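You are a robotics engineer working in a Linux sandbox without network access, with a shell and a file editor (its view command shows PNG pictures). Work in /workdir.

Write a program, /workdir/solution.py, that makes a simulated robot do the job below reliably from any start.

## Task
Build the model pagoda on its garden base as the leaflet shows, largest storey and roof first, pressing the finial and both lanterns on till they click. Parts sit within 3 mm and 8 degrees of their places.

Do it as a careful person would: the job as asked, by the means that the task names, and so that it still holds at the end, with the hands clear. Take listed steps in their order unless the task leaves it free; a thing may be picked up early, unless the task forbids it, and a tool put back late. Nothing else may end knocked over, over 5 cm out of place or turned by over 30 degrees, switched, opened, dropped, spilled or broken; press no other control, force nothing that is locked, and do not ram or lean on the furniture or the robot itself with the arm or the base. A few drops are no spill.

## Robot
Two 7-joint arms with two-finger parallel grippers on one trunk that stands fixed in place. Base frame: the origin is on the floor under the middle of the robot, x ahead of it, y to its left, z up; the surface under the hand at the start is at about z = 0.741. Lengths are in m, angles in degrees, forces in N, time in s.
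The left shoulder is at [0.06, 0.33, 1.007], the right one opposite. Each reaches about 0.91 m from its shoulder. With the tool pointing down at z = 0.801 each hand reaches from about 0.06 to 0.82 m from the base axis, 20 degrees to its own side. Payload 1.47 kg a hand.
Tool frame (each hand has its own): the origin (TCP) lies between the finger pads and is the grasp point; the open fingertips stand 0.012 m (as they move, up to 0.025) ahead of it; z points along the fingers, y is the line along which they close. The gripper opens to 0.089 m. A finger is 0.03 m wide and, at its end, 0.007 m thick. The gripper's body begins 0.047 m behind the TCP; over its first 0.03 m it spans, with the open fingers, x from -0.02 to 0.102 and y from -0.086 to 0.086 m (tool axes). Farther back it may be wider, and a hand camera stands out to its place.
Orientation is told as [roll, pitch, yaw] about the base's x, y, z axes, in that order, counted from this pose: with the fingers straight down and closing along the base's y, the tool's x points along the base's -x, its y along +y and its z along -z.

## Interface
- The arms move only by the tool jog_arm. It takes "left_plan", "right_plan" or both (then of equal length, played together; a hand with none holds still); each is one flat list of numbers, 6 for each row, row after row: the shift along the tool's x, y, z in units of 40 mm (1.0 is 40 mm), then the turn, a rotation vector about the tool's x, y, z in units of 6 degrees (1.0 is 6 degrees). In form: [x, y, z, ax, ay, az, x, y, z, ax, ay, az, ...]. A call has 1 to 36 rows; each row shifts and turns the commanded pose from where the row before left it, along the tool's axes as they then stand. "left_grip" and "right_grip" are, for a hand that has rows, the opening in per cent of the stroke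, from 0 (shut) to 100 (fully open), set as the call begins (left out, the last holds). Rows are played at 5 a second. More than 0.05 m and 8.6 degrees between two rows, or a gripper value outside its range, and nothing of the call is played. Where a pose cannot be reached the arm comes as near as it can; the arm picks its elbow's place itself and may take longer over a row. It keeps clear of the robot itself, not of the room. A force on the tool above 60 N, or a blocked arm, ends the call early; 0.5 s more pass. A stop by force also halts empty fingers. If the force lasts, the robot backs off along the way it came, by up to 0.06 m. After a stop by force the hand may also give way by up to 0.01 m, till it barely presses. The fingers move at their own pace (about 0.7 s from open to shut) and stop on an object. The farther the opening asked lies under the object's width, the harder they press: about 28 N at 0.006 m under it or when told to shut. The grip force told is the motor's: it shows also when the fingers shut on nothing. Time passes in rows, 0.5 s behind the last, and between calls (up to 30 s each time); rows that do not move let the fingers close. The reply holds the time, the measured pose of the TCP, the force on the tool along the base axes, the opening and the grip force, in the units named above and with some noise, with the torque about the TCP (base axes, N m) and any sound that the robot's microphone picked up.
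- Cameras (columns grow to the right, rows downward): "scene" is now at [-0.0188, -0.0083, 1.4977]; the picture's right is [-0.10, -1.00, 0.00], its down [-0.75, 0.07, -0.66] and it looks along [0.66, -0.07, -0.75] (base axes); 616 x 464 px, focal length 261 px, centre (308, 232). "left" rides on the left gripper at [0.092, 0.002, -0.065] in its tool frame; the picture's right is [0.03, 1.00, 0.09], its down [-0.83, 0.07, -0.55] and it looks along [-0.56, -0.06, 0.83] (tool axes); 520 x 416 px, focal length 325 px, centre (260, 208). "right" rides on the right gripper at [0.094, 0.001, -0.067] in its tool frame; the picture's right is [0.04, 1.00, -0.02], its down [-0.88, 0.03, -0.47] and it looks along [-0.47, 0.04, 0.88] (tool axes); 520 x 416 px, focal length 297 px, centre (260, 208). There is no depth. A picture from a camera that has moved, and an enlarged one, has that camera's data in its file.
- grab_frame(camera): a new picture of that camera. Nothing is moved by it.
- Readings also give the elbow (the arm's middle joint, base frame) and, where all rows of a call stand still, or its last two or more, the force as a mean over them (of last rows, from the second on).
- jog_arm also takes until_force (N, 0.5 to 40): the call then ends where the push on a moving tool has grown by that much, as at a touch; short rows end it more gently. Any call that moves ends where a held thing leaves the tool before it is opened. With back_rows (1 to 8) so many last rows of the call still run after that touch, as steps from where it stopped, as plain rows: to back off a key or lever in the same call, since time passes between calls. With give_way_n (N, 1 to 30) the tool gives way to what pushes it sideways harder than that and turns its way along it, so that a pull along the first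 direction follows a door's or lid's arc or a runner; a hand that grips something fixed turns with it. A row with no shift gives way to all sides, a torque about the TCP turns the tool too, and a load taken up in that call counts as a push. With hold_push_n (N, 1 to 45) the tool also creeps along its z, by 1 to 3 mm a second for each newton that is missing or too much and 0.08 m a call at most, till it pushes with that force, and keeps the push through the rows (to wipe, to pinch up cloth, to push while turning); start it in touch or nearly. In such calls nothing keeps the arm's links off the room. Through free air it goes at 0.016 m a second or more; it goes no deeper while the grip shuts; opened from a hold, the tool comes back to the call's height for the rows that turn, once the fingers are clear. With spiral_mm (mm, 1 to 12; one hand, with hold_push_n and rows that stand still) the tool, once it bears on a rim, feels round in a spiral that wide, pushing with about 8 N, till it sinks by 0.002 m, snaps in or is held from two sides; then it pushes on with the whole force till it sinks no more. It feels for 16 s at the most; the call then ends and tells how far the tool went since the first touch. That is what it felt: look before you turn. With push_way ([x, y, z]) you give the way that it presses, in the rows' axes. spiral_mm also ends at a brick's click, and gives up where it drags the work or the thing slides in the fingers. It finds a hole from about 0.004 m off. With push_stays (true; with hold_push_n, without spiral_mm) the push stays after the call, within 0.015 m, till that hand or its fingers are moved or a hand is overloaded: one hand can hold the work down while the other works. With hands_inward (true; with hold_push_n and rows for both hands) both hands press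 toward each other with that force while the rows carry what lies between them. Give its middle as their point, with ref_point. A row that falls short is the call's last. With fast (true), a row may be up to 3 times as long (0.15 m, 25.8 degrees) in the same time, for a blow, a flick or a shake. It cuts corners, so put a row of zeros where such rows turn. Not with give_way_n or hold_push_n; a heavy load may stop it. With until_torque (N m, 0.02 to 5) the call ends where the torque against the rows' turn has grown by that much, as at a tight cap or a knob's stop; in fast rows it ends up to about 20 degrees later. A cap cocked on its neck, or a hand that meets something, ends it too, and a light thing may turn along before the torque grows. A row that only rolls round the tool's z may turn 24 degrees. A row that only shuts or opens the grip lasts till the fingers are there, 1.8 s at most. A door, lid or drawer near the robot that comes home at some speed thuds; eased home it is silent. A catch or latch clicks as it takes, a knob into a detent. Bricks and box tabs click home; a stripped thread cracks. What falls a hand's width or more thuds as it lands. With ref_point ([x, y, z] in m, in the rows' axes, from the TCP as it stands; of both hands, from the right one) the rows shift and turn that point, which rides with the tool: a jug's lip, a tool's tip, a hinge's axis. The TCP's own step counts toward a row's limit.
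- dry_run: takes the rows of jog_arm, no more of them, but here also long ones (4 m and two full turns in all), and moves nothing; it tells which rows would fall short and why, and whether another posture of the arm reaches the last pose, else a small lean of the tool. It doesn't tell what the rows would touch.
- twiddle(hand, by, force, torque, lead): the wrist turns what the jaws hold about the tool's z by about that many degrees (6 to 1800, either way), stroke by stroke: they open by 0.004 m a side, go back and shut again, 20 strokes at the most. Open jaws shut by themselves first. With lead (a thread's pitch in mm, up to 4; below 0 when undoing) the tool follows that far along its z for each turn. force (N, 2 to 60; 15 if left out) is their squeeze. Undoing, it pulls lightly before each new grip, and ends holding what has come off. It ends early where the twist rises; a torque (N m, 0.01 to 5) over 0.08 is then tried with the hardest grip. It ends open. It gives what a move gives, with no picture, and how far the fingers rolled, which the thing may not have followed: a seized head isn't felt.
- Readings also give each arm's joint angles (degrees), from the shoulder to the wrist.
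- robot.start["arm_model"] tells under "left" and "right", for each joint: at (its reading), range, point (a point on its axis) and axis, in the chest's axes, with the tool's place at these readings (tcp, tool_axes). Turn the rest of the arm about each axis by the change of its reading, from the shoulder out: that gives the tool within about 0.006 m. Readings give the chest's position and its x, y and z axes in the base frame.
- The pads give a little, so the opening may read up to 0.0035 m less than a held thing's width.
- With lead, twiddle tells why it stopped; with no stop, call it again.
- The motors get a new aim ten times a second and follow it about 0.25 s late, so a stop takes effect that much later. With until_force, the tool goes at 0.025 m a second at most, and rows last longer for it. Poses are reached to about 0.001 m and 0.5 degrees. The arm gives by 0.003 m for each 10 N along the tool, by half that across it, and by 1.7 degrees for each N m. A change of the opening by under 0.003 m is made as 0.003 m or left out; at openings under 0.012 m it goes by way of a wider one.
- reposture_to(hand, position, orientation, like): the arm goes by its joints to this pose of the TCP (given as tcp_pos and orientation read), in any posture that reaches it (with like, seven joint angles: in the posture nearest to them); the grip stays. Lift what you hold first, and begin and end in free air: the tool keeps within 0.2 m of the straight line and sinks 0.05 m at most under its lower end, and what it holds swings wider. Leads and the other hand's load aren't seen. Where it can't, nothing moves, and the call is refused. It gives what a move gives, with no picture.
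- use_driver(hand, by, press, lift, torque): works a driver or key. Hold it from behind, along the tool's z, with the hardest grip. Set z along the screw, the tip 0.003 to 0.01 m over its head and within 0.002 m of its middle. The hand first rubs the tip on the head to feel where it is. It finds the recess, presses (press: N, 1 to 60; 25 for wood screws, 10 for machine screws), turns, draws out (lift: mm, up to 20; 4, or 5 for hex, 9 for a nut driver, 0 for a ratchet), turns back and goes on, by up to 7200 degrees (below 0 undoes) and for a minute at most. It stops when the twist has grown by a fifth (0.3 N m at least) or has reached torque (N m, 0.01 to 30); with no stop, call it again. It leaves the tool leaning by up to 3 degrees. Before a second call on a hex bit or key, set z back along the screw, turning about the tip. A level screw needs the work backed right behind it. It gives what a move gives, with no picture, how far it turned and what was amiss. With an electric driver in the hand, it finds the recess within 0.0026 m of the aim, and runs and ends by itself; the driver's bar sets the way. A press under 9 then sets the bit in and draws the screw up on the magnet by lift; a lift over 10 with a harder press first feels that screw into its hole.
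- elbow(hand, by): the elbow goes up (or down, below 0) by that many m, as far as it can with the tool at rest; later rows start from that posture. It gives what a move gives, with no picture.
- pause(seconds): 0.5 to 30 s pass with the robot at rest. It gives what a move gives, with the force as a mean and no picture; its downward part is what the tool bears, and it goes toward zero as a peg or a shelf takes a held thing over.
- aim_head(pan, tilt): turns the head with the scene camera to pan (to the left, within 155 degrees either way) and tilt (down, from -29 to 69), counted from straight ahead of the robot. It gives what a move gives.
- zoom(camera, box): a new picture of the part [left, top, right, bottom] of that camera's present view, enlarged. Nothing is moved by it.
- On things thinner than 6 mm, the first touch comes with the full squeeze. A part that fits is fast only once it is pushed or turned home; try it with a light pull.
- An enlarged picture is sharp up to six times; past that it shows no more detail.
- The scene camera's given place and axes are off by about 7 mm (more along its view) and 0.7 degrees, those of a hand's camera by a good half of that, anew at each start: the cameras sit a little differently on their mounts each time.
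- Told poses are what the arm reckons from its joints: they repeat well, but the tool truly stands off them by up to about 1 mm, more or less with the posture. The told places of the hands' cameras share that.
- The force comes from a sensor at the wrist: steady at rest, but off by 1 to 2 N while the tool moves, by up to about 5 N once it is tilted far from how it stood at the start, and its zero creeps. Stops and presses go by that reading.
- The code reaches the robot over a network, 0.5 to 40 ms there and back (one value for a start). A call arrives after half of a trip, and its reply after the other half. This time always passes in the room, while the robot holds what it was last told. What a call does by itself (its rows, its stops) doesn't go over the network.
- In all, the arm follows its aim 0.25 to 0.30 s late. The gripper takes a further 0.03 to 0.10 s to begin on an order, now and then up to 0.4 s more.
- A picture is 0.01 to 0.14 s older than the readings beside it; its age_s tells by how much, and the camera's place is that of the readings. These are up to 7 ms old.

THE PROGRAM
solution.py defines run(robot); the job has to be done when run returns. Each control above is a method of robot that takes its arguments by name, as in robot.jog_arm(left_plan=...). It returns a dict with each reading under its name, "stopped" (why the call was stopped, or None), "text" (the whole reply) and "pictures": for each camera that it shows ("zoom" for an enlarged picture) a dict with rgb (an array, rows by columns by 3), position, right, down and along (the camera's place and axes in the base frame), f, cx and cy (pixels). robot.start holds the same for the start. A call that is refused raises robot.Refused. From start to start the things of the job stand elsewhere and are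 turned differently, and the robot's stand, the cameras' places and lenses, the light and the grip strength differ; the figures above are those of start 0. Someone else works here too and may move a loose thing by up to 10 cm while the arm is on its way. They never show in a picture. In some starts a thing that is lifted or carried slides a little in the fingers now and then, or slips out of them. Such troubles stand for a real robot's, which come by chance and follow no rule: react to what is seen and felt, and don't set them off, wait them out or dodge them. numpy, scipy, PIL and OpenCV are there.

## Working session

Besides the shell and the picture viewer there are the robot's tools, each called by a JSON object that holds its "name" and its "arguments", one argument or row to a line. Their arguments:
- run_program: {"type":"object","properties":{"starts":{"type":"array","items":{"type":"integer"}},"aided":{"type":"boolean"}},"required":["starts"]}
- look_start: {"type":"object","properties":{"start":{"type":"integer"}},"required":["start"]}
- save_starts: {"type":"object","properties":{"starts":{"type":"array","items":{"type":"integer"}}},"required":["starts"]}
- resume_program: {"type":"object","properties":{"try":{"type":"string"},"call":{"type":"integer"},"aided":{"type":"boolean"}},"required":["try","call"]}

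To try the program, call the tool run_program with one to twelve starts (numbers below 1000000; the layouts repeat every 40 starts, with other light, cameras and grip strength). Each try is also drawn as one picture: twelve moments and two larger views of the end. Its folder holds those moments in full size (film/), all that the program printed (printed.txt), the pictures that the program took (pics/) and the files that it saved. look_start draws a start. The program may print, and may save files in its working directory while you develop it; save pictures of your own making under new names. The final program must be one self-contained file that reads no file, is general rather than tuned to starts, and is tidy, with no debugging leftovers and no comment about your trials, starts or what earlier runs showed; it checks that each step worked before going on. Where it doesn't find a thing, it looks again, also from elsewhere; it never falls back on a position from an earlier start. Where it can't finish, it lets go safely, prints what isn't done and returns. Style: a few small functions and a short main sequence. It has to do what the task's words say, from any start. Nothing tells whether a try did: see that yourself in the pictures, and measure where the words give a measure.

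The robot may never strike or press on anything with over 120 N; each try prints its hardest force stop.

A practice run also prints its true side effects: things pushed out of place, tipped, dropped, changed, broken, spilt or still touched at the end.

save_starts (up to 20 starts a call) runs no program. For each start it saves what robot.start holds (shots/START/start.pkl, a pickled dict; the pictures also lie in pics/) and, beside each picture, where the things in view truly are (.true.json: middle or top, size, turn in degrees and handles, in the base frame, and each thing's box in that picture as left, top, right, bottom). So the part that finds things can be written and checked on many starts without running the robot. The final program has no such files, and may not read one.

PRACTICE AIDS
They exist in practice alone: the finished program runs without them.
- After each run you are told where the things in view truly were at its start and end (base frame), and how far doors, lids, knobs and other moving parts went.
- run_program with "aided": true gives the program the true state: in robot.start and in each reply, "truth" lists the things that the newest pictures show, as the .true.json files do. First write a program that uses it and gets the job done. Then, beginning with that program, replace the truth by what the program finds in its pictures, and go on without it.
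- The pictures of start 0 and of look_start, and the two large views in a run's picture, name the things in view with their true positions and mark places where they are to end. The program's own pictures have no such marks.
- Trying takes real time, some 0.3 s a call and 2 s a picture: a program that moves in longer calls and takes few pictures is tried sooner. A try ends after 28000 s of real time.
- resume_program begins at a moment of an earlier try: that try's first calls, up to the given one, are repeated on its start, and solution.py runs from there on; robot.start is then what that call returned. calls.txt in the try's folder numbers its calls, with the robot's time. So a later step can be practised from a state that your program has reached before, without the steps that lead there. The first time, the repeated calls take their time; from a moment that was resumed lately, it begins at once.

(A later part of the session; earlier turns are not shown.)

```bash
cd /workdir && cat src/j_act.py src/k_main.py
```

```text
# ---------------------------------------------------------------- taking, fitting and letting go

TOUCH = 3       # N


def opening(rig, part, tool, width):
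    """How wide the fingers have room to open round a part."""
    gaps = np.array([2, 2.5, 3.5, 5, 7]) * MM
    costs = crowding(np.array([tool] * len(gaps)), width, gaps, rig.obstacles([part])) + MM / gaps
    return width + 2 * gaps[costs.argmin()]


def empty(move):
    return move.arm.width < max(move.width - 5.5 * MM, 1.5 * MM)


def check_grip(move):
    if not -3.5 * MM < move.arm.width - move.width < 1.5 * MM:
        raise Trouble(f"the fingers do not hold the {move.part.name} as they should")


def approach(rig, move, width):
    """Brings the opened fingers down round the part, after a last look with the hand's own camera."""
    arm, part = move.arm, move.part
    arm.other.retire()
    arm.grip(width)
    rise = part.points()[:, 2].max() - (part.pose @ move.tool)[2, 3] + 2 * HOVER
    arm.travel(backed_off(part.pose @ move.tool, rise))
    whole, (focus, radius) = arm.camera.whole(), part.handle()
    views = [arm.camera.close_up(whole, focus, radius + 8 * MM)]
    score = settle(rig, part, views, (1.5, 1.5, 1, 0.1, 0.1, 0.3))
    DBG('  hover', score, part.pose, arm.pose)
    SNAP('hover', views, [part], rig)
    if score < ABSENT and share_in_view(rig, part, whole) > 0.6:
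        raise Trouble(f"the {part.name} is no longer where it was")
    tool = part.pose @ move.tool
    arm.follow([backed_off(tool, height) for height in np.r_[rise - 5 * MM:0:-2.5 * MM, 0]], until_force=TOUCH)
    DBG('  down', untwist(inverse(tool) @ arm.pose) * 1000)
    if apart(arm.pose, tool)[0] > 1.8 * MM:
        arm.slide(backed_off(arm.pose, rise), 5 * MM)
        raise Trouble(f"the fingers met something on their way to the {part.name}")


def take(rig, move):
    """Grips the part and lifts it."""
    arm, part = move.arm, move.part
    approach(rig, move, opening(rig, part, part.pose @ move.tool, move.width))
    arm.grip(max(0, move.width - 7 * MM))
    arm.load, arm.hold = part, inverse(arm.pose) @ part.pose
    if move.place.support is rig.mat and 2 * MM < move.width - arm.width < 6 * MM:
        move.width = arm.width
        arm.grip(move.width - 7 * MM)
    DBG('  gripped', move.width * 1000, arm.width * 1000, arm.reading("grasp_force"), arm.reading("contact_force"))
    check_grip(move)
    arm.slide(shift(z=max(2 * HOVER, depth_in_place(move))) @ arm.pose, 5 * MM, until_force=4 * TOUCH)
    check_grip(move)


def tool_at(move, height):
    """The tool's pose with the held part so far above its place."""
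    return move.place.pose(height) @ inverse(move.arm.hold)


def height_of(move):
    return move.part.pose[2, 3] - move.place.pose()[2, 3]


def above_place(move):
    return np.linalg.norm((move.part.pose - move.place.pose())[:2, 3]) < HOVER


def depth_in_place(move):
    """How far the part has to rise to be well clear of its place."""
    return above_place(move) * max(0, move.place.entry + HOVER - height_of(move))


def meeting(move):
    """Points round the mouth of a place and on the end of the part that goes to it."""
    part, mouth = move.part, move.place.pose(move.place.entry)
    end = part.mesh.points[part.mesh.points[:, 2] < 45 * MM]
    return np.r_[apply(shift(z=-8 * MM) @ mouth, end), apply(shift(z=max(0, height_of(move) - move.place.entry)) @ mouth, end)]


def look_on(move, points, eyes):
    """Takes the free hand to where its camera sees the points across these eyes' lines of sight, if it can."""
    arm, place = move.arm, move.place
    sweep = np.concatenate([shift(z=rise) @ arm.boxes() for rise in np.linspace(-height_of(move), HOVER, 4)])
    with contextlib.suppress(Trouble):
        vantage(arm.other, points, [move.part, place.support, place.guide], points.mean(0) - eyes, sweep)


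def glance(arms, focus, radius):
    """A close-up and a whole view from each of these hands' cameras."""
    wholes = [arm.camera.whole() for arm in arms]
    return [(arm.camera.close_up(whole, focus, radius), whole) for arm, whole in zip(arms, wholes)]


def watch(rig, move, points):
    """Looks at the part with the hands' cameras, and trues its pose against what it is to sit on."""
    arm, part, place = move.arm, move.part, move.place
    focus, radius = (points.min(0) + points.max(0)) / 2, np.ptp(points, axis=0).max() / 2 + 15 * MM
    pairs = glance([arm.other] * arm.other.faces(focus), focus, radius)
    if part.long and arm.load:
        look_on(move, points, [arm.eye, arm.other.eye])
        pairs += glance([arm.other], focus, radius)
    else:
        pairs += glance([arm], focus, radius)
    views = [view for pair in pairs for view in pair[:1 + part.long]]
    pivot, spreads = (arm.pose, (2, 0.5, 2, 1.5, 4, 1.5)) if arm.load else (frame(part.centre()), (1.5, 1.5, 2, 3, 3, 3))
    before = part.pose
    score = track(rig, part, views, pivot, spreads)
    near = [thing for thing in (rig.base, *rig.built) if np.linalg.norm(thing.centre() - focus) < radius + thing.radius]
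    pin_in_sight = not arm.load or height_of(move) > place.entry + 15 * MM
    freedoms = [(thing, thing.pose, (0.1, 0.1, 0.3, 0.1, 0.1, 0.1) if thing.long and pin_in_sight else (0.001,) * 6)
                for thing in near] + [(part, pivot, spreads)]
    views = fit(freedoms, views, rig.things)
    if part.shape.period == ROUND:
        part.pose = part.pose @ turn("z", -bearing((inverse(before) @ part.pose)[:3, 0]))
    if arm.load:
        arm.hold = inverse(arm.pose) @ part.pose
    DBG('  watch', score, 'off', untwist(inverse(place.pose(place.entry if arm.load else 0)) @ part.pose) * np.repeat([1000, 57.3], 3), 'moved', untwist(inverse(pivot) @ part.pose @ inverse(before) @ pivot) * np.repeat([1000, 57.3], 3), 'support', [certainty(thing, views, rig.things) for thing in near], 'tip' if place.guide else '', place.guide.top() * 1000 if place.guide else '')
    SNAP('watch', views, [f[0] for f in freedoms], rig)
    return score


def line_up(rig, move):
    """Brings the held part just over the mouth of its place, by sight."""
    arm, place = move.arm, move.place
    for _ in range(4):
        check_grip(move)
        if watch(rig, move, meeting(move)) < ABSENT:
            raise Trouble(f"the {move.part.name} is not to be seen between the fingers")
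        if np.all(np.less(apart(arm.aim @ arm.hold, place.pose(place.entry + place.gap)), (1.5 * MM, 1.5))):
            return
        if place.gap < HOVER:
            arm.slide(tool_at(move, place.entry + 17 * MM), 5 * MM, until_force=TOUCH)
        arm.slide(tool_at(move, place.entry + place.gap), 3 * MM, until_force=TOUCH)


def lower(move, ring):
    """Lowers the held part into its place, slowly at the mouth and at the end; where it catches, tries a hair aside,
    at spots round the first, second or third ring."""
    arm, place = move.arm, move.place
    hair = (0.5 * ring + 0.7 * move.part.long) * MM
    for aside in [shift()] + [frame(turn("z", degrees)[:3, 0] * hair) for degrees in range(0, 360, 120 // ring)]:
        heights = [height_of(move)]
        while heights[-1] > place.drop:
            midway = place.drop + 6 * MM < heights[-1] < place.entry - 12 * MM
            heights.append(max(place.drop, heights[-1] - (3 if midway else 1) * MM))
        stopped = arm.follow([aside @ tool_at(move, height) for height in heights], until_force=1.3 * TOUCH)
        DBG('  lower', bool(stopped), untwist(inverse(place.pose(height_of(move))) @ move.part.pose)[:2] * 1000, height_of(move) * 1000, arm.reading("contact_force"))
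        check_grip(move)
        if height_of(move) < place.drop + 1.3 * MM:
            return True
        arm.slide(shift(z=3 * MM) @ arm.pose)
    return False


def put(rig, move):
    """Carries the held part to its place and sets it in."""
    arm, part, place = move.arm, move.part, move.place
    arm.travel(tool_at(move, place.entry + HOVER))
    check_grip(move)
    if place.support is rig.mat:
        return arm.slide(tool_at(move, place.drop), 2 * MM, until_force=TOUCH)
    look_on(move, meeting(move), [arm.eye])
    for ring in (1, 2, 3):
        line_up(rig, move)
        if lower(move, ring):
            return
        arm.slide(shift(z=place.entry + place.gap + 3 * MM - height_of(move)) @ arm.pose, 5 * MM)
    raise Trouble(f"the {part.name} does not go in")


def let_go(rig, move):
    """Opens the fingers and draws them up and away."""
    arm, part = move.arm, move.part
    arm.load = None
    arm.grip(opening(rig, part, arm.pose, max(move.width, arm.width)))
    arm.slide(backed_off(arm.pose, part.points()[:, 2].max() - arm.pose[2, 3] + 1.5 * HOVER), 6 * MM)


def press(rig, part):
    """Presses straight down on a part's point, harder and harder, till it clicks."""
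    move = plan_press(rig, part)
    arm, pushed, seen = move.arm, np.zeros(3), part.pose
    approach(rig, move, move.width)
    part.pose, straight, rest = seen, arm.pose[:3, 3], arm.reading("contact_force")
    while not rig.clicked and (force := arm.reading("contact_force") - rest)[2] < 43 and pushed[2] > -0.06:
        drift = straight - arm.pose[:3, 3]
        DBG('  press', drift * 1000, force)
        if drift[2] > 10 * MM:
            break
        step = np.r_[(drift + 0.25 * MM * force)[:2], -2 * MM]
        arm.slide(frame(step) @ arm.aim)
        pushed += step
    arm.slide(frame(arm.pose[:3, 3] - straight - pushed + UP * MM) @ arm.aim, 4 * MM)
    arm.grip(move.width + 8 * MM)
    arm.slide(shift(z=1.2 * HOVER) @ arm.pose, 4 * MM)
    if not rig.clicked:
        raise Trouble(f"the {part.name} does not click")


def nudge(rig, move):
    """Shoves a part gently with the shut fingers."""
    arm, part = move.arm, move.part
    DBG('nudge', part.name, move.cost, part.pose @ move.tool, move.push * 1000)
    approach(rig, move, 0)
    start = arm.pose[:3, 3]
    arm.slide(frame(move.push) @ arm.aim, 2.5 * MM, until_force=2.5 * TOUCH)
    DBG('  nudged', (arm.pose[:3, 3] - start) * 1000, arm.reading("contact_force"))
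    part.pose = frame(arm.pose[:3, 3] - start - unit(move.push) * 3 * MM) @ part.pose
    arm.slide(frame(-unit(move.push) * 2 * MM) @ arm.pose)
    arm.slide(shift(z=2.5 * HOVER) @ arm.pose, 4 * MM)


def seated(part, place):
    """Whether the part sits in its place; the pillar would stand far higher if its foot had missed the socket."""
    off = inverse(place.pose()) @ part.pose
    turned = part.shape.period != ROUND and abs(wrap(bearing(off[:3, 0]), part.shape.period)) > 5
    miss = apply(off, part.middle) - part.middle
    miss[2] -= np.clip(miss[2], 0, place.drop * place.clicks)
    return np.linalg.norm(miss) < (5 if part.long else 2.2) * MM and angle(off[:3, 2], UP) < 3 and not turned


def put_back(rig, move, origin):
    """Sets what the fingers still hold down where it came from; a part that has left them has to be found anew."""
    arm, part, tool = move.arm, move.part, origin @ move.tool
    if not empty(move) and apart(arm.pose, tool)[0] > 2 * HOVER:
        arm.slide(shift(z=depth_in_place(move)) @ arm.pose, 5 * MM)
        with contextlib.suppress(Trouble):
            arm.travel(shift(z=2 * HOVER) @ tool)
            if part.long:
                lower(replace(move, place=Place(rig.holder, inverse(rig.holder.pose) @ origin, HOVER, drop=HOVER / 2)), 3)
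    if not empty(move):
        arm.slide(shift(z=tool[2, 3] - arm.pose[2, 3]) @ arm.pose, 2 * MM, until_force=TOUCH)
    fallen = empty(move)
    let_go(rig, move)
    if fallen and above_place(move):
        part.pose = move.place.pose()
    elif fallen:
        part.pose = shift(z=rig.mat.pose[2, 3] - part.points()[:, 2].min()) @ part.pose
        rig.forget(part)


def straighten_tower(rig):
    """Notes that the pillar has drawn the storeys and roofs into line over the plinth."""
    for part in rig.built:
        if part.shape.seat:
            part.pose = frame((rig.base.pose - part.pose)[:3, 3] * (1, 1, 0)) @ part.pose


def carry_out(rig, move):
    """Makes a move, and looks how the part then lies."""
    DBG('move', move.part.name, move.arm.hand, move.cost, 'tool', move.tool, 'to', move.place.pose())
    origin = move.part.pose
    try:
        take(rig, move)
        put(rig, move)
    except Trouble:
        DBG('mishap', __import__('sys').exc_info()[1], move.arm.width * 1000, move.part.pose)
        if move.arm.load:
            put_back(rig, move, origin)
        raise
    let_go(rig, move)
    move.part.pose = shift(z=-height_of(move)) @ move.part.pose
    if move.part.long:
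        move.part.pose = move.place.pose()
        straighten_tower(rig)
    focus, radius = move.part.handle()
    if move.place.support is not rig.mat and watch(rig, move, focus + np.array([[-0.8], [0.8]]) * radius) < ABSENT:
        raise Trouble(f"the {move.part.name} did not stay where it was put")
# ---------------------------------------------------------------- the job

def follow_base(rig, whole):
    """Notes any shift of the garden base, and with it of all that is built on it."""
    view, base = rig.head.close_up(whole, rig.base.centre(), 0.15), rig.base
    poses = [about(base, turn("z", yaw)) for yaw in sorted(range(-30, 31, 2), key=abs)]
    found = base.at(match(base, [view], poses, ball(0.11, 1.5 * MM), 1.5 * MM, rig.things)[1])
    score = settle(rig, found, [view], (3, 3, 0.01, 0.01, 0.01, 2))
    DBG('  base', score, untwist(inverse(base.pose) @ found.pose) * np.repeat([1000, 57.3], 3))
    SNAP('base', [view], [found], rig)
    if score > FAINT and np.any(np.greater(apart(base.pose, found.pose), (1.2 * MM, 1))):
        motion = found.pose @ inverse(base.pose)
        for thing in (base, *rig.built):
            thing.pose = motion @ thing.pose


def check_model(rig):
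    """Looks the model over with the head camera; an uppermost part that is not in its place no longer counts as built."""
    for arm in rig.arms:
        arm.retire()
    whole, seats = rig.head.whole(), places(rig)
    follow_base(rig, whole)
    buried = [thing for part in rig.built for thing in (seats[part].support, seats[part].guide)]
    for part in [part for part in rig.built if part not in buried and presence(rig, part, rig.head, whole) < ABSENT]:
        if all(np.linalg.norm(other.centre() - part.centre()) > other.radius for other in rig.loose()):
            inspect(rig, part)
            if part.pose is None or not seated(part, seats[part]):
                rig.built.remove(part)
                raise Trouble(f"the {part.name} is no longer in its place")


def locate(rig, part):
    """Finds just how a part lies, and where its neighbours are."""
    for _ in range(4):
        survey(rig, part)
        inspect(rig, part)
        if all(other.pose is not None or other in rig.unfound for other in rig.parts):
            return
    survey(rig, part)


def perform(rig, part, move):
    if np.isinf(move.cost):
        raise Trouble(f"there is no room to grip the {part.name}")
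    (carry_out if move.place else nudge)(rig, move)


def will_be_boxed_in(rig, part):
    """Whether a loose part will be hard to take once the parts before it are in their places."""
    if part.pose is None or np.linalg.norm(under(rig, part) - rig.base.pose[:3, 3]) > 0.18:
        return False
    seats, poses = places(rig), {other: other.pose for other in rig.parts[:rig.parts.index(part)]}
    for other in poses:
        other.pose = seats[other].pose()
    cost = plan(rig, part, seats[part]).cost
    for other, pose in poses.items():
        other.pose = pose
    return cost > HARD


def clear_site(rig):
    """Moves those parts away that the model would box in."""
    for part in rig.loose():
        for attempt in range(4):
            if not will_be_boxed_in(rig, part):
                break
            DBG('boxed in', part.name, part.pose)
            with contextlib.suppress(Trouble):
                locate(rig, part)
                perform(rig, part, plan_rescue(rig, part, attempt / 2))


def mount(rig, part, mishaps):
    """Gets a part to its place, by as many moves as that takes, and presses it home if it is to click."""
    place = places(rig)[part]
    for _ in range(16):
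        locate(rig, part)
        if mishaps:
            check_model(rig)
        if not seated(part, place):
            move = plan(rig, part, place)
            if move.cost + 2 * max(0, mishaps - 1) > HARD and not part.long:
                rescue = plan_rescue(rig, part, mishaps)
                move = rescue if rescue.cost + 5 < move.cost + 2 * mishaps else move
            perform(rig, part, move)
            mishaps = 0
        if seated(part, place):
            if place.clicks and not rig.clicked:
                press(rig, part)
                part.pose = place.pose()
            rig.built, rig.clicked = [*rig.built, part], False
            return
    raise Trouble(f"the {part.name} could not be brought to its place")


def build(rig):
    """Mounts the parts in the leaflet's order and checks the model; a part that gives trouble is tried again."""
    mishaps = dict.fromkeys(rig.parts, 0)
    while True:
        try:
            for part in rig.parts:
                if part not in rig.built:
                    mount(rig, part, mishaps[part])
                    mishaps[part] += 1
            return check_model(rig)
        except Trouble:
            DBG('TROUBLE', __import__('sys').exc_info()[1])
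            mishaps[part] += 1
            if mishaps[part] > 6:
                raise


def twice_if_needed(step, *arguments):
    try:
        step(*arguments)
    except Trouble:
        DBG('TROUBLE', __import__('sys').exc_info()[1])
        step(*arguments)


def run(robot):
    rig = Rig(robot)
    try:
        twice_if_needed(get_ready, rig)
        twice_if_needed(survey, rig, rig.parts[0])
        clear_site(rig)
        build(rig)
    except Trouble as trouble:
        left = [name for name in kit() if name not in [part.name for part in rig.built]]
        print(f"Stopped, because {trouble}. Not done: {', '.join(left) or 'the last check'}.")
    for arm in rig.arms:
        with contextlib.suppress(Trouble):
            arm.retire()
```

```bash
cd /workdir && cat src/g_survey.py src/h_look.py && cat dev/m_main.py mk.py && ls runs | tail -30
```

```text
# ---------------------------------------------------------------- finding the parts

ABSENT, FAINT, SURE = 0.2, 0.26, 0.42      # scores of a match


def on_mat(mat, points, margin=5 * MM):
    return (np.abs(apply(inverse(mat.pose), points))[..., :2] < mat.mesh.high[:2] - margin).all(-1)


def step_under(base, points):
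    """How high the garden base's ground or plinth stands under each point."""
    within = [(np.abs(apply(np.linalg.inv(base.pose @ step), points))[:, :2] < 1).all(1) for step in base.boxes[:2]]
    return (np.transpose(within) * 2 * base.boxes[:2, 2, 3]).max(1, keepdims=True)


def under(rig, thing):
    return np.r_[thing.centre()[:2], rig.mat.pose[2, 3]]


def hint(rig, part, views, tried):
    """The spot over which the part's colour stands out most, leaving out what is known or was tried."""
    total, seen, step = 0, 0, 2 * MM
    for view in map(copy.copy, views):
        view.rgb = view.rgb.copy()
        for thing in rig.standing():
            cv2.fillConvexPoly(view.rgb, cv2.convexHull(np.int32(view.project(thing.points()).clip(-9999, 9999))), 0)
        rgb, points = plan_view(view, rig.base.pose @ shift(z=4 * MM), (-0.205, 0.1), (-0.64, 0.64), step)
        shown, tints = rgb.any(2), hues(view, rgb)[..., :2]
        desk = np.median(np.r_[tints[5:22][shown[5:22]], [(0.25, -0.27)]], 0)
        unlike_desk = 1 - np.exp(-((tints - desk) ** 2).sum(2) / 0.2 ** 2)
        total, seen = total + likeness(view, rgb, [part.shape.colour])[..., 0] * unlike_desk * shown, seen + shown
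    spread = 0.3 * min(part.radius, 0.05) / step
    near, along = (cv2.GaussianBlur(total / (seen + 0.5), (0, 0), k * spread, sigmaY=spread) for k in (1, 5))
    contrast = (near - 0.9 * along) * (1.2 + on_mat(rig.mat, points, -5 * MM))
    for spot in tried:
        contrast[np.linalg.norm((points - spot)[..., :2], axis=2) < 0.8 * part.radius] = 0
    return points.reshape(-1, 3)[contrast.argmax()] - UP * 4 * MM


def resting(part, spot, yaw, rest):
    """The pose of a part that rests with its centre over a spot."""
    pose = turn("z", yaw) @ rest @ frame(-part.middle)
    return frame(spot - UP * apply(pose, part.mesh.points)[:, 2].min()) @ pose


def unlike_yaws(part, rest, step):
    """Turns about the vertical, in such steps, at each of which a resting part looks different."""
    return np.arange(0, 360 if rest[2, 2] < 1 else 1 if part.shape.period == ROUND else part.shape.period, step)


def settle(rig, part, views, spreads=(3, 3, 3, 6, 6, 6), without=(), pivot=None):
    """Fits a part to the views and tells how well they bear it out."""
    others = [thing for thing in rig.things if thing not in without]
    pivot = frame(part.centre()) if pivot is None else pivot
    return certainty(part, fit([(part, pivot, spreads)], views, others), others)


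def guess(rig, part, views, spot, without=()):
    """The score and the pose at which the views best show a part resting near a spot."""
    size = min(part.radius / 22, 3 * MM)
    others, flat = [thing for thing in rig.things if thing not in without], ball(0.85 * part.radius, size)
    offsets = np.concatenate([flat + UP * step_under(rig.base, spot + flat)]
                             + [flat[~on_mat(rig.mat, spot + flat)] - UP * drop * MM for drop in (3.5, 7)])
    rough, fine = [], []
    for rest in part.shape.rests:
        for _, yaws in itertools.groupby(unlike_yaws(part, rest, 200 * size / part.radius), lambda yaw: yaw // 90):
            rough.append(match(part, views, [resting(part, spot, yaw, rest) for yaw in yaws], offsets, size, others))
    for rival in (part.at(pose) for score, pose in rough if score > 0.8 * max(rough, key=first)[0]):
        spreads = (3, 3, 0.5, 0.2, 0.2, 6) if on_mat(rig.mat, rival.centre()) else (3, 3, 2, 5, 5, 6)
        fine.append((settle(rig, rival, views, spreads, without), rival.pose))
    return max(fine, key=first)


def guess_askew(rig, part, views, pose, without=()):
    """The score and the pose at which the views best show a part lying at any slant and height near a pose."""
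    found, others = part.at(pose), [thing for thing in rig.things if thing not in without]
    for sway, size in ((15, part.radius / 16), (6, part.radius / 30)):
        poses = [about(found, twist(np.radians([0, 0, 0, *turns]))) for turns in ball(2.3 * sway, sway, 2 * sway)]
        offsets = ball(0.6 * sway * size, size, 0.6 * sway * size)
        found.pose = match(found, views, poses, offsets, min(size, 4 * MM), others)[1]
    return 0.9 * settle(rig, found, views, without=without), found.pose


def guess_upright_pillar(rig, part, views):
    """The score and the pose at which the views best show both edges of the pillar's shaft, standing up."""
    feet = rig.holder.pose[:3, 3] + ball(0.14, 1.5 * MM)
    points, total, count = feet[:, None] + np.linspace(40, 190, 10)[:, None] * UP * part.mm, 0, 4
    for view in views:
        table = cv2.dilate(edge_strengths(view.tones), np.ones((3, 3)))
        run = view.project(points + UP * MM) - view.project(points)
        way = np.round(np.arctan2(run[..., 0], -run[..., 1]) / np.pi * WAYS).astype(int) % WAYS
        aside = unit(np.cross(UP, points - view.pose[:3, 3])) * part.mesh.high[0]
        pixels = np.round(view.project([points + aside, points - aside])).astype(int)
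        inside, (u, v) = view.inside(pixels).all(0), np.moveaxis(pixels.clip(0, view.size - 1), -1, 0)
        total, count = total + (np.sqrt(table[v, u, way].prod(0)) * inside).sum(1), count + inside.sum(1)
    foot = feet[(total / count).argmax()]
    found = part.at(frame(foot - UP * 7 * MM * (not on_mat(rig.mat, foot, 0))))
    return settle(rig, found, views, (2, 2, 1, 0.5, 0.5, 1)), found.pose


def weighed(rig, part, score, pose):
    """A find; it counts less far from the mat, on the garden base, within another thing's room,
    or where a close look has shown no such part."""
    centre, core = apply(pose, part.middle), 0.2 * min(part.radius, 0.07) / MM
    taken = np.concatenate([thing.pose @ thing.boxes for thing in (rig.desk, rig.leaflet, *rig.built)])
    clashes = clearances((frame(centre) @ box(core, core, 1))[None, None], taken).min() < 0
    doubted = any(old.shape.colour == part.shape.colour and old.radius == part.radius
                  and np.linalg.norm(old.centre() - centre) < 25 * MM for old in rig.doubted)
    likely = on_mat(rig.mat, centre, -0.07) and not step_under(rig.base, [centre]).any()
    return score * (1 if likely else 0.8) * (0.7 if clashes else 1) * (0.75 if doubted else 1), pose, part


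def allot(finds, known):
    """Gives each part its likeliest pose, without putting two things in one place; tells the scores."""
    scores = {}
    for score, pose, part in sorted(finds, key=first, reverse=True):
        if part not in scores:
            part.pose = None
            if score > FAINT and all(np.linalg.norm(apply(pose, part.middle) - other.centre())
                                     > 0.35 * (part.radius + other.radius) for other in (*scores, *known)):
                part.pose, scores[part] = pose, score
    return list(scores.values())


def search(rig, parts, views, thorough):
    """Looks for these parts in the views, colour by colour: where they were last and where the colour shows;
    a thorough search also looks all over the garden base, and for parts that lie askew."""
    known = [part for part in rig.parts if part.pose is not None]
    on_base = [apply(rig.base.pose, np.array([x, y, 0]) * MM) for x in range(-92, 60, 24) for y in range(-60, 61, 24)]
    for colour, long in (("slate", 0), ("orange", 0), ("stone", 0), ("gold", 1), ("gold", 0)):
        wanted, tried = [part for part in parts if (part.shape.colour, part.long) == (colour, long)], []
        finds = [weighed(rig, part, *guess_upright_pillar(rig, part, views)) for part in wanted if long]
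        last = [rig.last_seen[part] for part in wanted if part in rig.last_seen]

        def unsure():
            return sum(score > (FAINT if long else SURE) for score in allot(finds, known)) < len(wanted)

        DBG('  pillar', *finds[0][:2]) if finds else 0
        for spot in [under(rig, old) for old in last] + [None] * (len(wanted) + 6) + on_base * (thorough and not long):
            if unsure():
                tried.append(hint(rig, wanted[-1], views, tried) if spot is None else spot)
                finds += [weighed(rig, part, *guess(rig, part, views, tried[-1], wanted)) for part in wanted]
                DBG('  seek', tried[-1] * 1000, *[(f[2].name, f[1]) for f in [max(finds[-len(wanted):], key=first)]], [f[0] for f in finds[-len(wanted):]])
        for _, pose, part in sorted((find for find in finds if find[0] < SURE), key=first, reverse=True)[:6 * thorough]:
            if unsure():
                finds.append(weighed(rig, part, *guess_askew(rig, part, views, pose, wanted)))
                DBG('  askew', part.name, *finds[-1][:2])
        allot(finds, known)


def overview(arm, spots):
    """Views from high above spots of this arm's half of the mat."""
    mat, views = arm.rig.mat, []
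    arm.other.retire()
    for x, y in spots:
        spot = apply(mat.pose, (x, y * arm.side, 0))
        poses = [arm.looking_at(spot, attitude(bearing(mat.pose[:3, 0]), tilt), distance, -5)
                 for distance in (0.38, 0.42, 0.46, 0.5) for tilt in (40, 50)]
        for pose in arm.within_reach(poses)[:1]:
            arm.travel(pose)
            arm.grip(OPEN)
            views.append(arm.camera.doubled())
    return views


def survey(rig, needed):
    """Looks for the needed part and for newly missing ones, and again from elsewhere while any stays missing."""
    views = []
    for spots in (((0, 0.17), (0, 0.37)), ((-0.08, 0.07), (-0.07, 0.28)), ((0.04, 0.24), (0.02, 0.5))):
        if missing := [part for part in rig.parts if part.pose is None and (part is needed or part not in rig.unfound)]:
            again = bool(views)
            views += [view for arm in rig.arms for view in overview(arm, spots)]
            search(rig, missing, views, again)
            SNAP('survey', views[-4:], rig.parts, rig)
            DBG('survey', [part.name for part in missing], 'missing', [part.name for part in missing if part.pose is None])
    rig.unfound = [part for part in rig.parts if part.pose is None]
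    if needed.pose is None:
        raise Trouble(f"the {needed.name} is not to be found")
# ---------------------------------------------------------------- looking closely

def vantage(arm, points, subjects, across=(), keep_off=()):
    """Takes the hand to where its camera sees the points clearly: from above, or across other lines of sight."""
    centre = (points.min(0) + points.max(0)) / 2
    poses = [arm.looking_at(centre, attitude(arm.outward(centre) + heading, tilt) @ turn("z", roll), distance, -8)
             for distance in (0.17, 0.23, 0.3, 0.4) for heading in range(-60, 61, 30) for tilt in range(0, 101, 20)
             for roll in (0, -60, 60)]
    screens = box_faces(np.concatenate([arm.other.boxes()] + [thing.pose @ thing.boxes for thing in arm.rig.standing()
                                                              if thing not in subjects]))

    def worth(pose):
        eye = pose @ arm.mount
        sight, seen = centre - eye[:3, 3], apply(inverse(eye), points[::1 + len(points) // 60])
        clear = first_hit(apply(inverse(eye), screens), seen / seen[:, 2:])[0] > seen[:, 2] - 8 * MM
        slant = min([min(np.sin(np.radians(angle(sight, line))), 0.94) for line in across] or [-unit(sight)[2] ** 3])
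        return (clear.mean() + 0.02) * slant / (np.linalg.norm(sight) + 0.25 + 0.0006 * apart(pose, arm.pose)[1])

    best = sorted(((worth(pose), pose) for pose in arm.within_reach(poses, keep_off)), key=first)[-20:]
    for _, pose in sorted(best, key=lambda one: -one[0] * (0.15 + max(arm.headroom(one[1]), -10 * MM)))[:8]:
        with contextlib.suppress(Trouble):
            return arm.travel(pose)
    raise Trouble(f"the {arm.hand} camera cannot get a view of the {subjects[0].name}")


def share_in_view(rig, thing, view):
    points = thing.points()
    return (view.inside(view.project(points)) & seen_from(view, points, covers_of(view, thing, rig.things), 5 * MM)).mean()


def presence(rig, part, camera, whole):
    """How well a camera's present view bears a part out at its place; in doubt, an enlarged one decides."""
    (focus, radius), spreads = part.handle(), (2, 2, 1, 1, 1, 4)
    score = settle(rig, part.at(part.pose), [whole], spreads) * (radius > 12 * whole.pixel_size(focus))
    if score < FAINT:
        view = camera.close_up(whole, focus, radius + 10 * MM)
        score = max(score, settle(rig, part.at(part.pose), [view], spreads))
        SNAP('presence', [view], [part], rig)
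    DBG('  presence', camera.name, part.name, score) if score < FAINT or camera is rig.head else 0
    return score


def check_neighbours(rig, part, camera, whole):
    """Forgets the place of any loose part near this one that the view should show there but does not."""
    for other in rig.loose():
        near = other is not part and np.linalg.norm((other.centre() - part.centre())[:2]) < 0.17
        if near and share_in_view(rig, other, whole) > 0.8 and presence(rig, other, camera, whole) < ABSENT:
            DBG('gone', other.name)
            rig.forget(other)


def track(rig, part, views, pivot, spreads):
    """Fits a part that may have slid or swung a little about a pivot's y; tells how well the views bear it out."""
    size, sway = min(part.radius / 25, 1.2 * MM), min(4, 0.25 / part.radius)
    poses = [pivot @ turn("y", k * sway) @ inverse(pivot) @ part.pose for k in sorted(range(-5, 6), key=abs)]
    offsets = ball(12 * size, size, spreads[1] * MM)[:, (0, 2, 1)] @ pivot[:3, :3].T
    rival = part.at(match(part, views, poses, offsets, size, rig.things)[1])
    scores = [settle(rig, thing, views, spreads, pivot=pivot) for thing in (part, rival)]
    if scores[1] > scores[0] + 0.04:
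        DBG('  jumped', scores)
        part.pose = rival.pose
    return max(scores)


def nearer_arm(rig, part):
    return min(rig.arms, key=lambda arm: np.linalg.norm(arm.home[:3, 3] - part.centre()))


def inspect(rig, part):
    """Finds just how a loose part lies, from two close views."""
    arm = nearer_arm(rig, part)
    arm.other.retire()
    supposed = part.at(part.pose)
    wholes, views, (focus, radius), across = [], [], part.handle(), [part.pose[:3, 2]] * int(part.long)
    for _ in range(2):
        vantage(arm, part.points()[np.linalg.norm(part.points() - focus, axis=1) < radius + MM], [part], across)
        wholes.append(arm.camera.whole())
        views.append(arm.camera.close_up(wholes[-1], focus, radius + 15 * MM))
        across.append(focus - views[-1].pose[:3, 3])
        if len(views) == 1:
            check_neighbours(rig, part, arm.camera, wholes[0])
    if part.long:
        score = track(rig, part, views + wholes, frame(focus), (2, 2, 3, 1, 1, 1))
    else:
        rivals = [part, part.at(guess(rig, part, views, under(rig, part))[1])]
        finds = [(settle(rig, rival, views), rival.pose) for rival in rivals]
        if max(finds, key=first)[0] < SURE:
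            finds += [guess_askew(rig, part, views, pose) for _, pose in finds]
            DBG('  askew', finds)
        score, part.pose = max(finds, key=first)
    axis = part.pose[:3, 2]
    if part.shape.period == ROUND:
        part.pose = frame(part.pose[:3, 3]) @ turn("z", bearing(axis)) @ turn("y", angle(axis, UP))
    DBG('inspect', part.name, score, part.pose)
    SNAP('inspect', views, [part], rig)
    if score < FAINT:
        part.pose = supposed.pose
        rig.forget(part)
        rig.doubted.append(supposed)
_call=Rig.call
def _counted(self,control,**a):
    _N[1]+=1
    q0=self.readings.get(a.get('hand','')+'_joint angles')
    r=_call(self,control,**a)
    if control=='reposture_to':
        if not _MOVES: _MOVES.append(open('moves.txt','w'))
        print(_N[1],a['hand'],repr([q0,np.round(a['like'],1).tolist(),r[a['hand']+'_joint angles'],r[a['hand']+'_contact_force']]),r['text'][:0],file=_MOVES[0],flush=True)
    s=[(k,r[k]) for k in r if 'sound' in k or 'heard' in k]
    if s or (r.get('stopped') and 'as much as' not in r['stopped']): DBG('   !!',_N[1],control,s,r.get('stopped'))
    moved=[]; T=r.get('truth') or []
    for t in (T['things'] if isinstance(T,dict) and 'things' in T else T):
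        p=np.array(t['centre'],float)*1000; L=_TRUE.setdefault(t['name'],[])
        if any(a.load is not None and np.linalg.norm(a.load.centre()*1000-p)<25 for a in self.arms):
            L[:]=[q for q in L if np.linalg.norm(q-p)>20]; continue
        k=min(range(len(L)),key=lambda k:np.linalg.norm(L[k]-p),default=None)
        if k is None or np.linalg.norm(L[k]-p)>20: L.append(p)
        elif np.abs(L[k]-p).max()>1.5: moved.append('%s %s'%(t['name'],np.round(p-L[k]))); L[k]=p
    if moved: DBG('   ~~',_N[1],control,*moved[:4],len(moved))
    return r
_TRUE={}; _MOVES=[]
Rig.call=_counted
class _Stop(Exception): pass
_mount=mount
def mount(rig,part,mishaps):
    k=rig.parts.index(part)
    if not mishaps: SAVE('state%02d'%k,STATE(rig)); DBG('=====',k,part.name,'call',_N[1],'t',rig.readings['t'])
    if k>=UPTO: raise _Stop
    return _mount(rig,part,mishaps)
def VERDICT(rig):
    T=rig.call('grab_frame',camera='scene').get('truth') or []; SAVE('endtruth',T)
    poses=[p.pose for p in rig.parts]; out={}
    for p,pl in places(rig).items():
        p.pose=replace(pl,guide=None).pose(); key=p.name.replace('left ','').replace('right ','').rstrip(' 12345')
        for t in T:
            if key in t['name'] and np.linalg.norm(t['centre']-p.centre())<0.015:
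                out[rig.parts.index(p)]=np.r_[(t['centre']-p.centre())*1000,t.get('tilt',0),0 if p.shape.period==ROUND else wrap(t['yaw']-bearing(rig.base.pose[:3,0]),90)]
    for p,q in zip(rig.parts,poses): p.pose=q
    if out:
        A=np.array(list(out.values())); d=np.median(A,0)*(1,1,1,0,1); A-=d
        DBG('VERDICT',d,'worst',np.abs(A).max(0),'unseen',[k for k in range(17) if k not in out and k not in (5,7,9,11,13)])
def run(robot):
    import traceback
    _OUT[0]=open('dbg.txt','w'); SNAPPING[0]=True; rig=None
    try:
        if RESUME and robot.start.get('t',1)>0: rig=RESTORE(robot,min(map(_pickle.loads,RESUME),key=lambda S:sum(np.abs(np.subtract(S['readings'][k],robot.start[k])).sum() for k in ('left_joint angles','right_joint angles','t') if k in robot.start)))
        else: rig=Rig(robot); twice_if_needed(get_ready,rig); twice_if_needed(survey,rig,rig.parts[0]); SAVE('state_first',STATE(rig)); clear_site(rig)
        build(rig)
    except _Stop: pass
    except Exception: DBG(traceback.format_exc()[-900:] if not isinstance(__import__('sys').exc_info()[1],Trouble) else 'ENDED %s'%__import__('sys').exc_info()[1])
    for arm in rig.arms:
        with contextlib.suppress(Trouble): arm.retire()
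    try: SAVE('state_end',STATE(rig)); VERDICT(rig)
    except Exception: DBG(traceback.format_exc()[-500:])
    rig.call('aim_head',pan=150,tilt=0); DBG('done',rig.readings['t'],'calls',_N[1],'built',len(rig.built))
import sys,pickle
from build import source
upto=int(sys.argv[1]) if len(sys.argv)>1 else 99
res=[pickle.dumps(d.get('state',d)) for f in sys.argv[2:] for d in [pickle.load(open(f,'rb'))]]
import os
s=source(False,['m_main']+os.environ.get('X','').split())+'\nUPTO=%d\nRESUME=%r\n'%(upto,res); compile(s,'s','exec'); open('/workdir/solution.py','w').write(s)
for f,r in zip(sys.argv[2:],res): print(f,'call',pickle.loads(r)['calls'])
037_start20
037_start22
037_start33
037_start34
037_start35
037_start37
038_start0
038_start10
038_start11
038_start13
038_start3
038_start36
038_start37
038_start39
038_start6
038_start7
038_start8
038_start9
039_start0
039_start1
039_start12
039_start18
039_start2
039_start23
039_start29
039_start31
039_start33
039_start38
039_start4
039_start5
```

```bash
cd /workdir && cat lg.py sm.sh && grep -n "finial" runs/039_start2/dbg.txt | head -40 | cut -c1-220
```

```text
import sys,re
# lg.py RUN [from-part [to-part]] ; compact view of dbg.txt
f=sys.argv[1]; a=int(sys.argv[2]) if len(sys.argv)>2 else 0; b=int(sys.argv[3]) if len(sys.argv)>3 else 99
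k=-1; out=[]
for l in open(f'/workdir/runs/{f}/dbg.txt'):
    l=re.sub(' +',' ',l.rstrip()); m=re.search(r'===== (\d+)',l)
    if m: k=int(m.group(1))
    if not a<=k<=b: continue
    if not m: l=re.sub(r'^ ?\d+ ','',l)
    l=re.sub(r'(\[[^\]]*\])',lambda m:re.sub(r'-?\d+\.\d+',lambda n:('%.1f'%float(n.group())).replace('-0.0','0').replace('.0',''),m.group(1)),l)
    w=l.split()[0] if l.split() else ''
    if w in('lower','press') and 'plan' not in l:
        l=l.replace('False ','').replace('True','STOP')
        if w=='lower' and 'STOP' not in l: l=re.sub(r'(\d+\.\d)\d* \[.*',r'\1',l)
        if out and out[-1].startswith(w) and 'plan' not in out[-1]:
            out[-1]=(out[-1] if w=='lower' else 'press ..')+l[5:]; continue
    if w=='via' or w=='seek': continue
    out.append(l)
print('\n'.join(o[:330] for o in out))
for d in /workdir/runs/$1_*; do r=$(basename $d); echo "--- $r"; python3 /workdir/lg.py $r | grep -E "=====|TROUBLE|STOP|OTHER|refused|~~|gone|jumped|Error|done|pop|thud|VERDICT|ENDED" | grep -v "lantern \[.*\] 1$" | awk '/=====/{h=$3" "$4" "$5; next}{print (h?"["h"] ":"") $0; h=""}' | cut -c1-${W:-140} | uniq -c | sed 's/^ *1 //' | head -${N:-25}; done
31: 385   seek [804.08 -367.23 748.12] [finial <814.5 -372.5 748.0 y-56.7 t92.2>] [0.27 0.27 0.50]
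32: 387 survey [left lantern right lantern stair storey 1 roof 1 storey 2 roof 2 storey 3 roof 3 storey 4 roof 4 storey 5 roof 5 pillar spire block ringed spire finial] missing []
281:2414 ===== 16 finial call 1026 t 1286.200
282:2433 inspect finial 0.573 <814.1 -371.8 748.6 y-14.0 t92.2>
283:2438   plan finial 4.512 [inf 2.72] [1.08 1.69]
284:2438 move finial right 4.512 tool <-23.5 -0.0 13.7 y180.0 t130.0> to <687.2 101.1 1025.8 y65.5 t0.0>
310:2602    ~~ 1113 jog_arm spire finial [ 2.  1. -1.] 1
333:2693 TROUBLE the finial does not click
334:2706 inspect finial 0.514 <687.9 101.1 1026.5 y3.7 t0.6>
346:2735    ~~ 1164 jog_arm spire finial [-1. -2.  0.] 1
355:2769    ~~ 1172 jog_arm spire finial [0. 2. 0.] 1
367:2817    ~~ 1182 jog_arm spire finial [2. 0. 1.] 1
379:2868    ~~ 1192 jog_arm pagoda roof [-2. -1.  0.] spire block [-2.  0.  0.] spire finial [-2. -1.  0.] 3
380:2871 TROUBLE the finial does not click
381:2884 inspect finial 0.511 <688.0 101.0 1026.6 y18.6 t0.7>
407:2979    ~~ 1238 jog_arm spire finial [ 2.  0. -1.] 1
425:3052 TROUBLE the finial does not click
426:3065 inspect finial 0.525 <688.7 101.2 1026.4 y2.1 t0.7>
439:3099    ~~ 1285 jog_arm spire finial [-2.  0.  0.] 1
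454:3160    ~~ 1299 jog_arm spire finial [2. 0. 0.] 1
468:3237 TROUBLE the finial does not click
469:3253 inspect finial 0.516 <688.9 101.4 1026.5 y17.2 t0.8>
484:3298    ~~ 1347 jog_arm spire finial [-1.  2.  0.] 1
501:3370    ~~ 1362 jog_arm pagoda roof [2. 0. 0.] pagoda roof [2. 1. 0.] ringed spire [2. 1. 0.] spire finial [ 2. -1.  1.] 4
503:3374    ~~ 1363 jog_arm ringed spire [-2.  0.  0.] spire finial [-2.  0.  0.] 2
512:3423 TROUBLE the finial does not click
513:3437 inspect finial 0.521 <689.2 101.2 1026.5 y8.2 t0.7>
519:3447   plan finial 2.043 [1.62 2.31] [1.08 1.68]
526:3500 nudge finial 0.988 <703.5 24.7 1047.4 y-4.3 t144.3> [-6.71 62.64 0.01]
534:3569 inspect finial 0.165 <693.3 164.2 1019.3 y-144.5 t0.5>
535:3596   seek [684.39 161.37 748.18] [finial <678.7 182.7 769.2 y124.6 t92.0>] [0.06]
536:3597   seek [535.12 -410.14 748.03] [finial <550.4 -413.0 754.5 y-171.0 t88.3>] [0.07]
537:3597   seek [646.48 -341.88 748.08] [finial <650.1 -345.4 748.3 y-0.7 t2.3>] [0.12]
538:3598   seek [666.36 -339.75 748.08] [finial <671.0 -336.8 754.4 y-64.7 t88.9>] [0.11]
539:3598   seek [759.83 -329.73 748.11] [finial <772.6 -340.4 744.7 y-78.9 t92.1>] [0.11]
540:3599   seek [783.56 -532.36 748.07] [finial <798.2 -548.9 754.6 y111.1 t89.2>] [0.15]
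541:3599   seek [779.72 -327.60 748.12] [finial <772.6 -340.3 744.7 y-80.1 t91.9>] [0.11]
542:3600   seek [799.60 -325.47 748.12] [finial <794.3 -307.3 749.2 y128.6 t96.1>] [0.17]
543:3600 survey [finial] missing [finial]
544:3631   seek [684.39 161.37 748.18] [finial <690.6 170.4 769.1 y92.0 t92.0>] [0.05]
```

```bash
cd /workdir && sed -n 281,345p runs/039_start2/dbg.txt | cut -c1-250; sed -n 512,534p runs/039_start2/dbg.txt | cut -c1-200
```

```text
2414 ===== 16 finial call 1026 t 1286.200
2433 inspect finial 0.573 <814.1 -371.8 748.6 y-14.0 t92.2>
2438   plan finial 4.512 [inf 2.72] [1.08 1.69]
2438 move finial right 4.512 tool <-23.5 -0.0 13.7 y180.0 t130.0> to <687.2 101.1 1025.8 y65.5 t0.0>
2447   hover 0.521 <814.0 -371.2 748.5 y-14.0 t92.2> <799.9 -368.0 805.0 y-13.8 t137.9>
2450   down [-0.68 0.41 0.78 -1.45 -0.24 -2.22]
2452   gripped 13.772 13.600 19.9000 [-0.30 0.70 0.60]
2458 refused right <677.0 80.9 1111.4 y-114.4 t129.9> [28.00 38.30 -25.00 92.50 -11.50 13.50 37.10] [18.42 26.71 12.73 77.65 36.61 39.85 121.27] reposture_to was refused: it found no way there; nothing moved
2470 OTHER POSTURE [28.00 38.30 -25.00 92.50 -11.50 13.50 37.10] [18.42 26.71 12.73 77.65 36.61 39.85 121.27] [30.80 26.20 -4.30 77.20 47.10 43.20 116.30]
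2493   watch 0.499 off [-0.36 1.38 24.92 0.53 0.17 -0.10] moved [-0.01 1.75 -0.16 -0.25 0.25 0.31] support [0.22 0.29 0.38] tip [686.87 101.01 1033.85]
2500   watch 0.481 off [-0.74 0.00 6.21 -2.86 2.70 0.03] moved [-1.76 0.69 -0.90 1.81 2.74 -2.33] support [0.06 0.15 0.29] tip [686.87 101.01 1033.85]
2508   watch 0.471 off [-0.10 -0.43 5.37 0.82 0.05 -0.04] moved [0.27 -0.16 0.11 -0.57 0.01 0.76] support [0.06 0.16 0.29] tip [686.87 101.01 1033.85]
2518   lower False [0.15 0.34] 2.907 [-0.10 0.20 0.20]
2526   watch 0.515 off [0.04 0.12 1.79 0.13 0.02 0.02] moved [0.25 -0.11 1.79 -0.21 -0.12 0.00] support [0.06 0.06 0.34] tip [686.88 101.08 1033.85]
2526   press plan 1 [30 90 0] 0.297
2549   hover 0.393 <687.9 101.1 1027.9 y65.5 t0.1> <676.2 94.9 1102.4 y11.5 t90.0>
2552   down [-0.30 0.20 -0.15 -1.89 0.01 0.08]
2552   press [0.00 0.00 0.00] [0.00 0.00 0.00]
2553   press [-0.10 0.20 1.80] [-0.10 0.10 -0.20]
2557   press [0.20 0.30 2.40] [0.00 0.20 2.10]
2561   press [0.20 -0.80 2.70] [0.10 0.00 3.60]
2566   press [0.00 0.20 2.70] [-0.10 0.10 5.30]
2571   press [-0.10 0.20 2.90] [-0.10 0.00 7.20]
2576   press [-0.30 0.30 3.10] [-0.20 0.00 9.20]
2580   press [-0.20 -0.90 3.40] [-0.20 0.10 10.20]
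2584   press [0.30 0.20 3.60] [0.00 0.10 11.90]
2588   press [0.00 0.40 3.80] [0.00 0.10 13.50]
2593   press [-0.10 -0.60 3.80] [-0.10 -0.10 15.10]
2597   press [0.30 0.60 4.00] [0.00 0.10 17.00]
2602    ~~ 1113 jog_arm spire finial [ 2.  1. -1.] 1
2602   press [-0.60 -0.20 4.10] [-0.10 -0.20 18.80]
2607   press [0.10 -0.20 4.10] [-0.10 -0.20 20.70]
2612   press [0.60 0.90 4.40] [0.10 0.10 22.50]
2617   press [-0.50 -0.20 4.70] [0.00 -0.10 24.30]
2621   press [-0.20 -0.20 4.80] [0.00 -0.10 25.10]
2625   press [0.30 0.00 4.70] [0.00 -0.10 26.70]
2630   press [0.50 0.00 4.80] [0.40 -0.10 28.70]
2634   press [-0.40 0.50 5.10] [-0.20 0.20 30.10]
2638   press [-0.10 -0.40 5.20] [-0.10 -0.10 32.10]
2642   press [0.00 0.20 5.20] [-0.30 0.20 33.90]
2649    !! 1123 jog_arm [] stopped in row 1 (right hand): the arm was blocked (hand on something outside); the commanded pose is now the measured one
2649    ~~ 1123 jog_arm pagoda storey [ 2.  0. -1.] 1
2649   press [-0.60 0.20 4.70] [-0.30 0.00 3.00]
2653   press [0.10 0.40 4.80] [-0.20 0.00 3.90]
2658   press [0.20 -0.40 4.60] [-0.40 -0.10 5.90]
2661   press [0.10 -0.30 4.70] [-0.40 0.10 7.90]
2665   press [0.00 -0.20 4.80] [-0.50 0.00 9.70]
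2669   press [-0.20 -0.20 4.90] [-0.40 0.10 11.40]
2673   press [0.60 0.60 5.30] [-0.20 -0.10 13.20]
2677    ~~ 1130 jog_arm spire block [2. 1. 0.] 1
2677   press [-0.80 -0.40 5.50] [-0.10 0.00 14.20]
2691    ~~ 1132 jog_arm spire block [-2. -1.  0.] 1
2693 TROUBLE the finial does not click
2706 inspect finial 0.514 <687.9 101.1 1026.5 y3.7 t0.6>
2711   base 0.445 [0.23 0.23 -0.00 -0.00 -0.00 0.03]
2712   presence scene left lantern 0.475
2712   presence scene right lantern 0.453
2713   presence scene stair 0.463
2713   presence scene ringed spire 0.397
2713   press plan 1 [30 90 0] 0.297
2722   hover 0.331 <688.2 101.1 1027.2 y3.7 t0.6> <677.0 94.6 1101.4 y61.2 t90.2>
2725   down [0.56 0.37 -0.13 -0.03 -3.21 -1.60]
2725   press [0.00 0.00 0.00] [0.00 0.00 0.00]
2727   press [0.20 0.10 2.20] [-0.10 -0.10 0.30]
2730   press [0.10 -1.20 2.70] [-0.20 -0.10 3.30]
3423 TROUBLE the finial does not click
3437 inspect finial 0.521 <689.2 101.2 1026.5 y8.2 t0.7>
3441   base 0.442 [0.29 0.31 -0.00 -0.00 -0.00 0.03]
3442   presence scene left lantern 0.473
3443   presence scene right lantern 0.465
3444   presence scene stair 0.459
3444   presence scene ringed spire 0.411
3447   plan finial 2.043 [1.62 2.31] [1.08 1.68]
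3452   trial 0.191 room 3.525 13.800
3456   trial 0.228 room 3.423 13.786
3474   trial 0.988 room 4.000 [-84.36 63.00]
3486   trial 1.152 room 4.000 [-37.00 27.00]
3500   trial 1.157 room 4.000 [-36.85 27.00]
3500   rescue [5.27 inf 0.99]
3500 nudge finial 0.988 <703.5 24.7 1047.4 y-4.3 t144.3> [-6.71 62.64 0.01]
3530   hover 0.464 <689.3 101.5 1026.4 y8.2 t0.7> <705.7 31.3 1099.7 y-4.4 t144.3>
3534   down [-0.05 0.04 -0.24 -1.62 -0.03 3.76]
3545    ~~ 1400 jog_arm pagoda roof [1. 2. 1.] pagoda roof [-2.  3.  0.] pagoda roof [0. 4. 0.] pagoda roof [-2.  4.  0.] 7
3545   nudged [-5.40 62.80 -0.20] [-0.20 1.20 -0.20]
3549    ~~ 1401 jog_arm pagoda roof [ 0. -2.  0.] pagoda roof [ 0. -2.  0.] spire block [ 0. -2.  0.] ringed spire [ 1. -2.  0.] 5
3558    ~~ 1402 jog_arm pagoda roof [ 1. -3. -1.] pagoda roof [ 0. -2.  0.] pagoda roof [ 0. -3.  0.] spire block [ 0. -3. -1.] 6
3569   askew [[0.09 <684.3 163.4 1027.1 y8.3 t2.5>] [0.08 <674.5 167.6 769.1 y78.1 t90.2>] [0.17 <693.3 164.2 1019.3 y-19.8 t0.5>] [0.08 <680.1 164.8 760.1 y-158.2 t86.3>]]
3569 inspect finial 0.165 <693.3 164.2 1019.3 y-144.5 t0.5>
```

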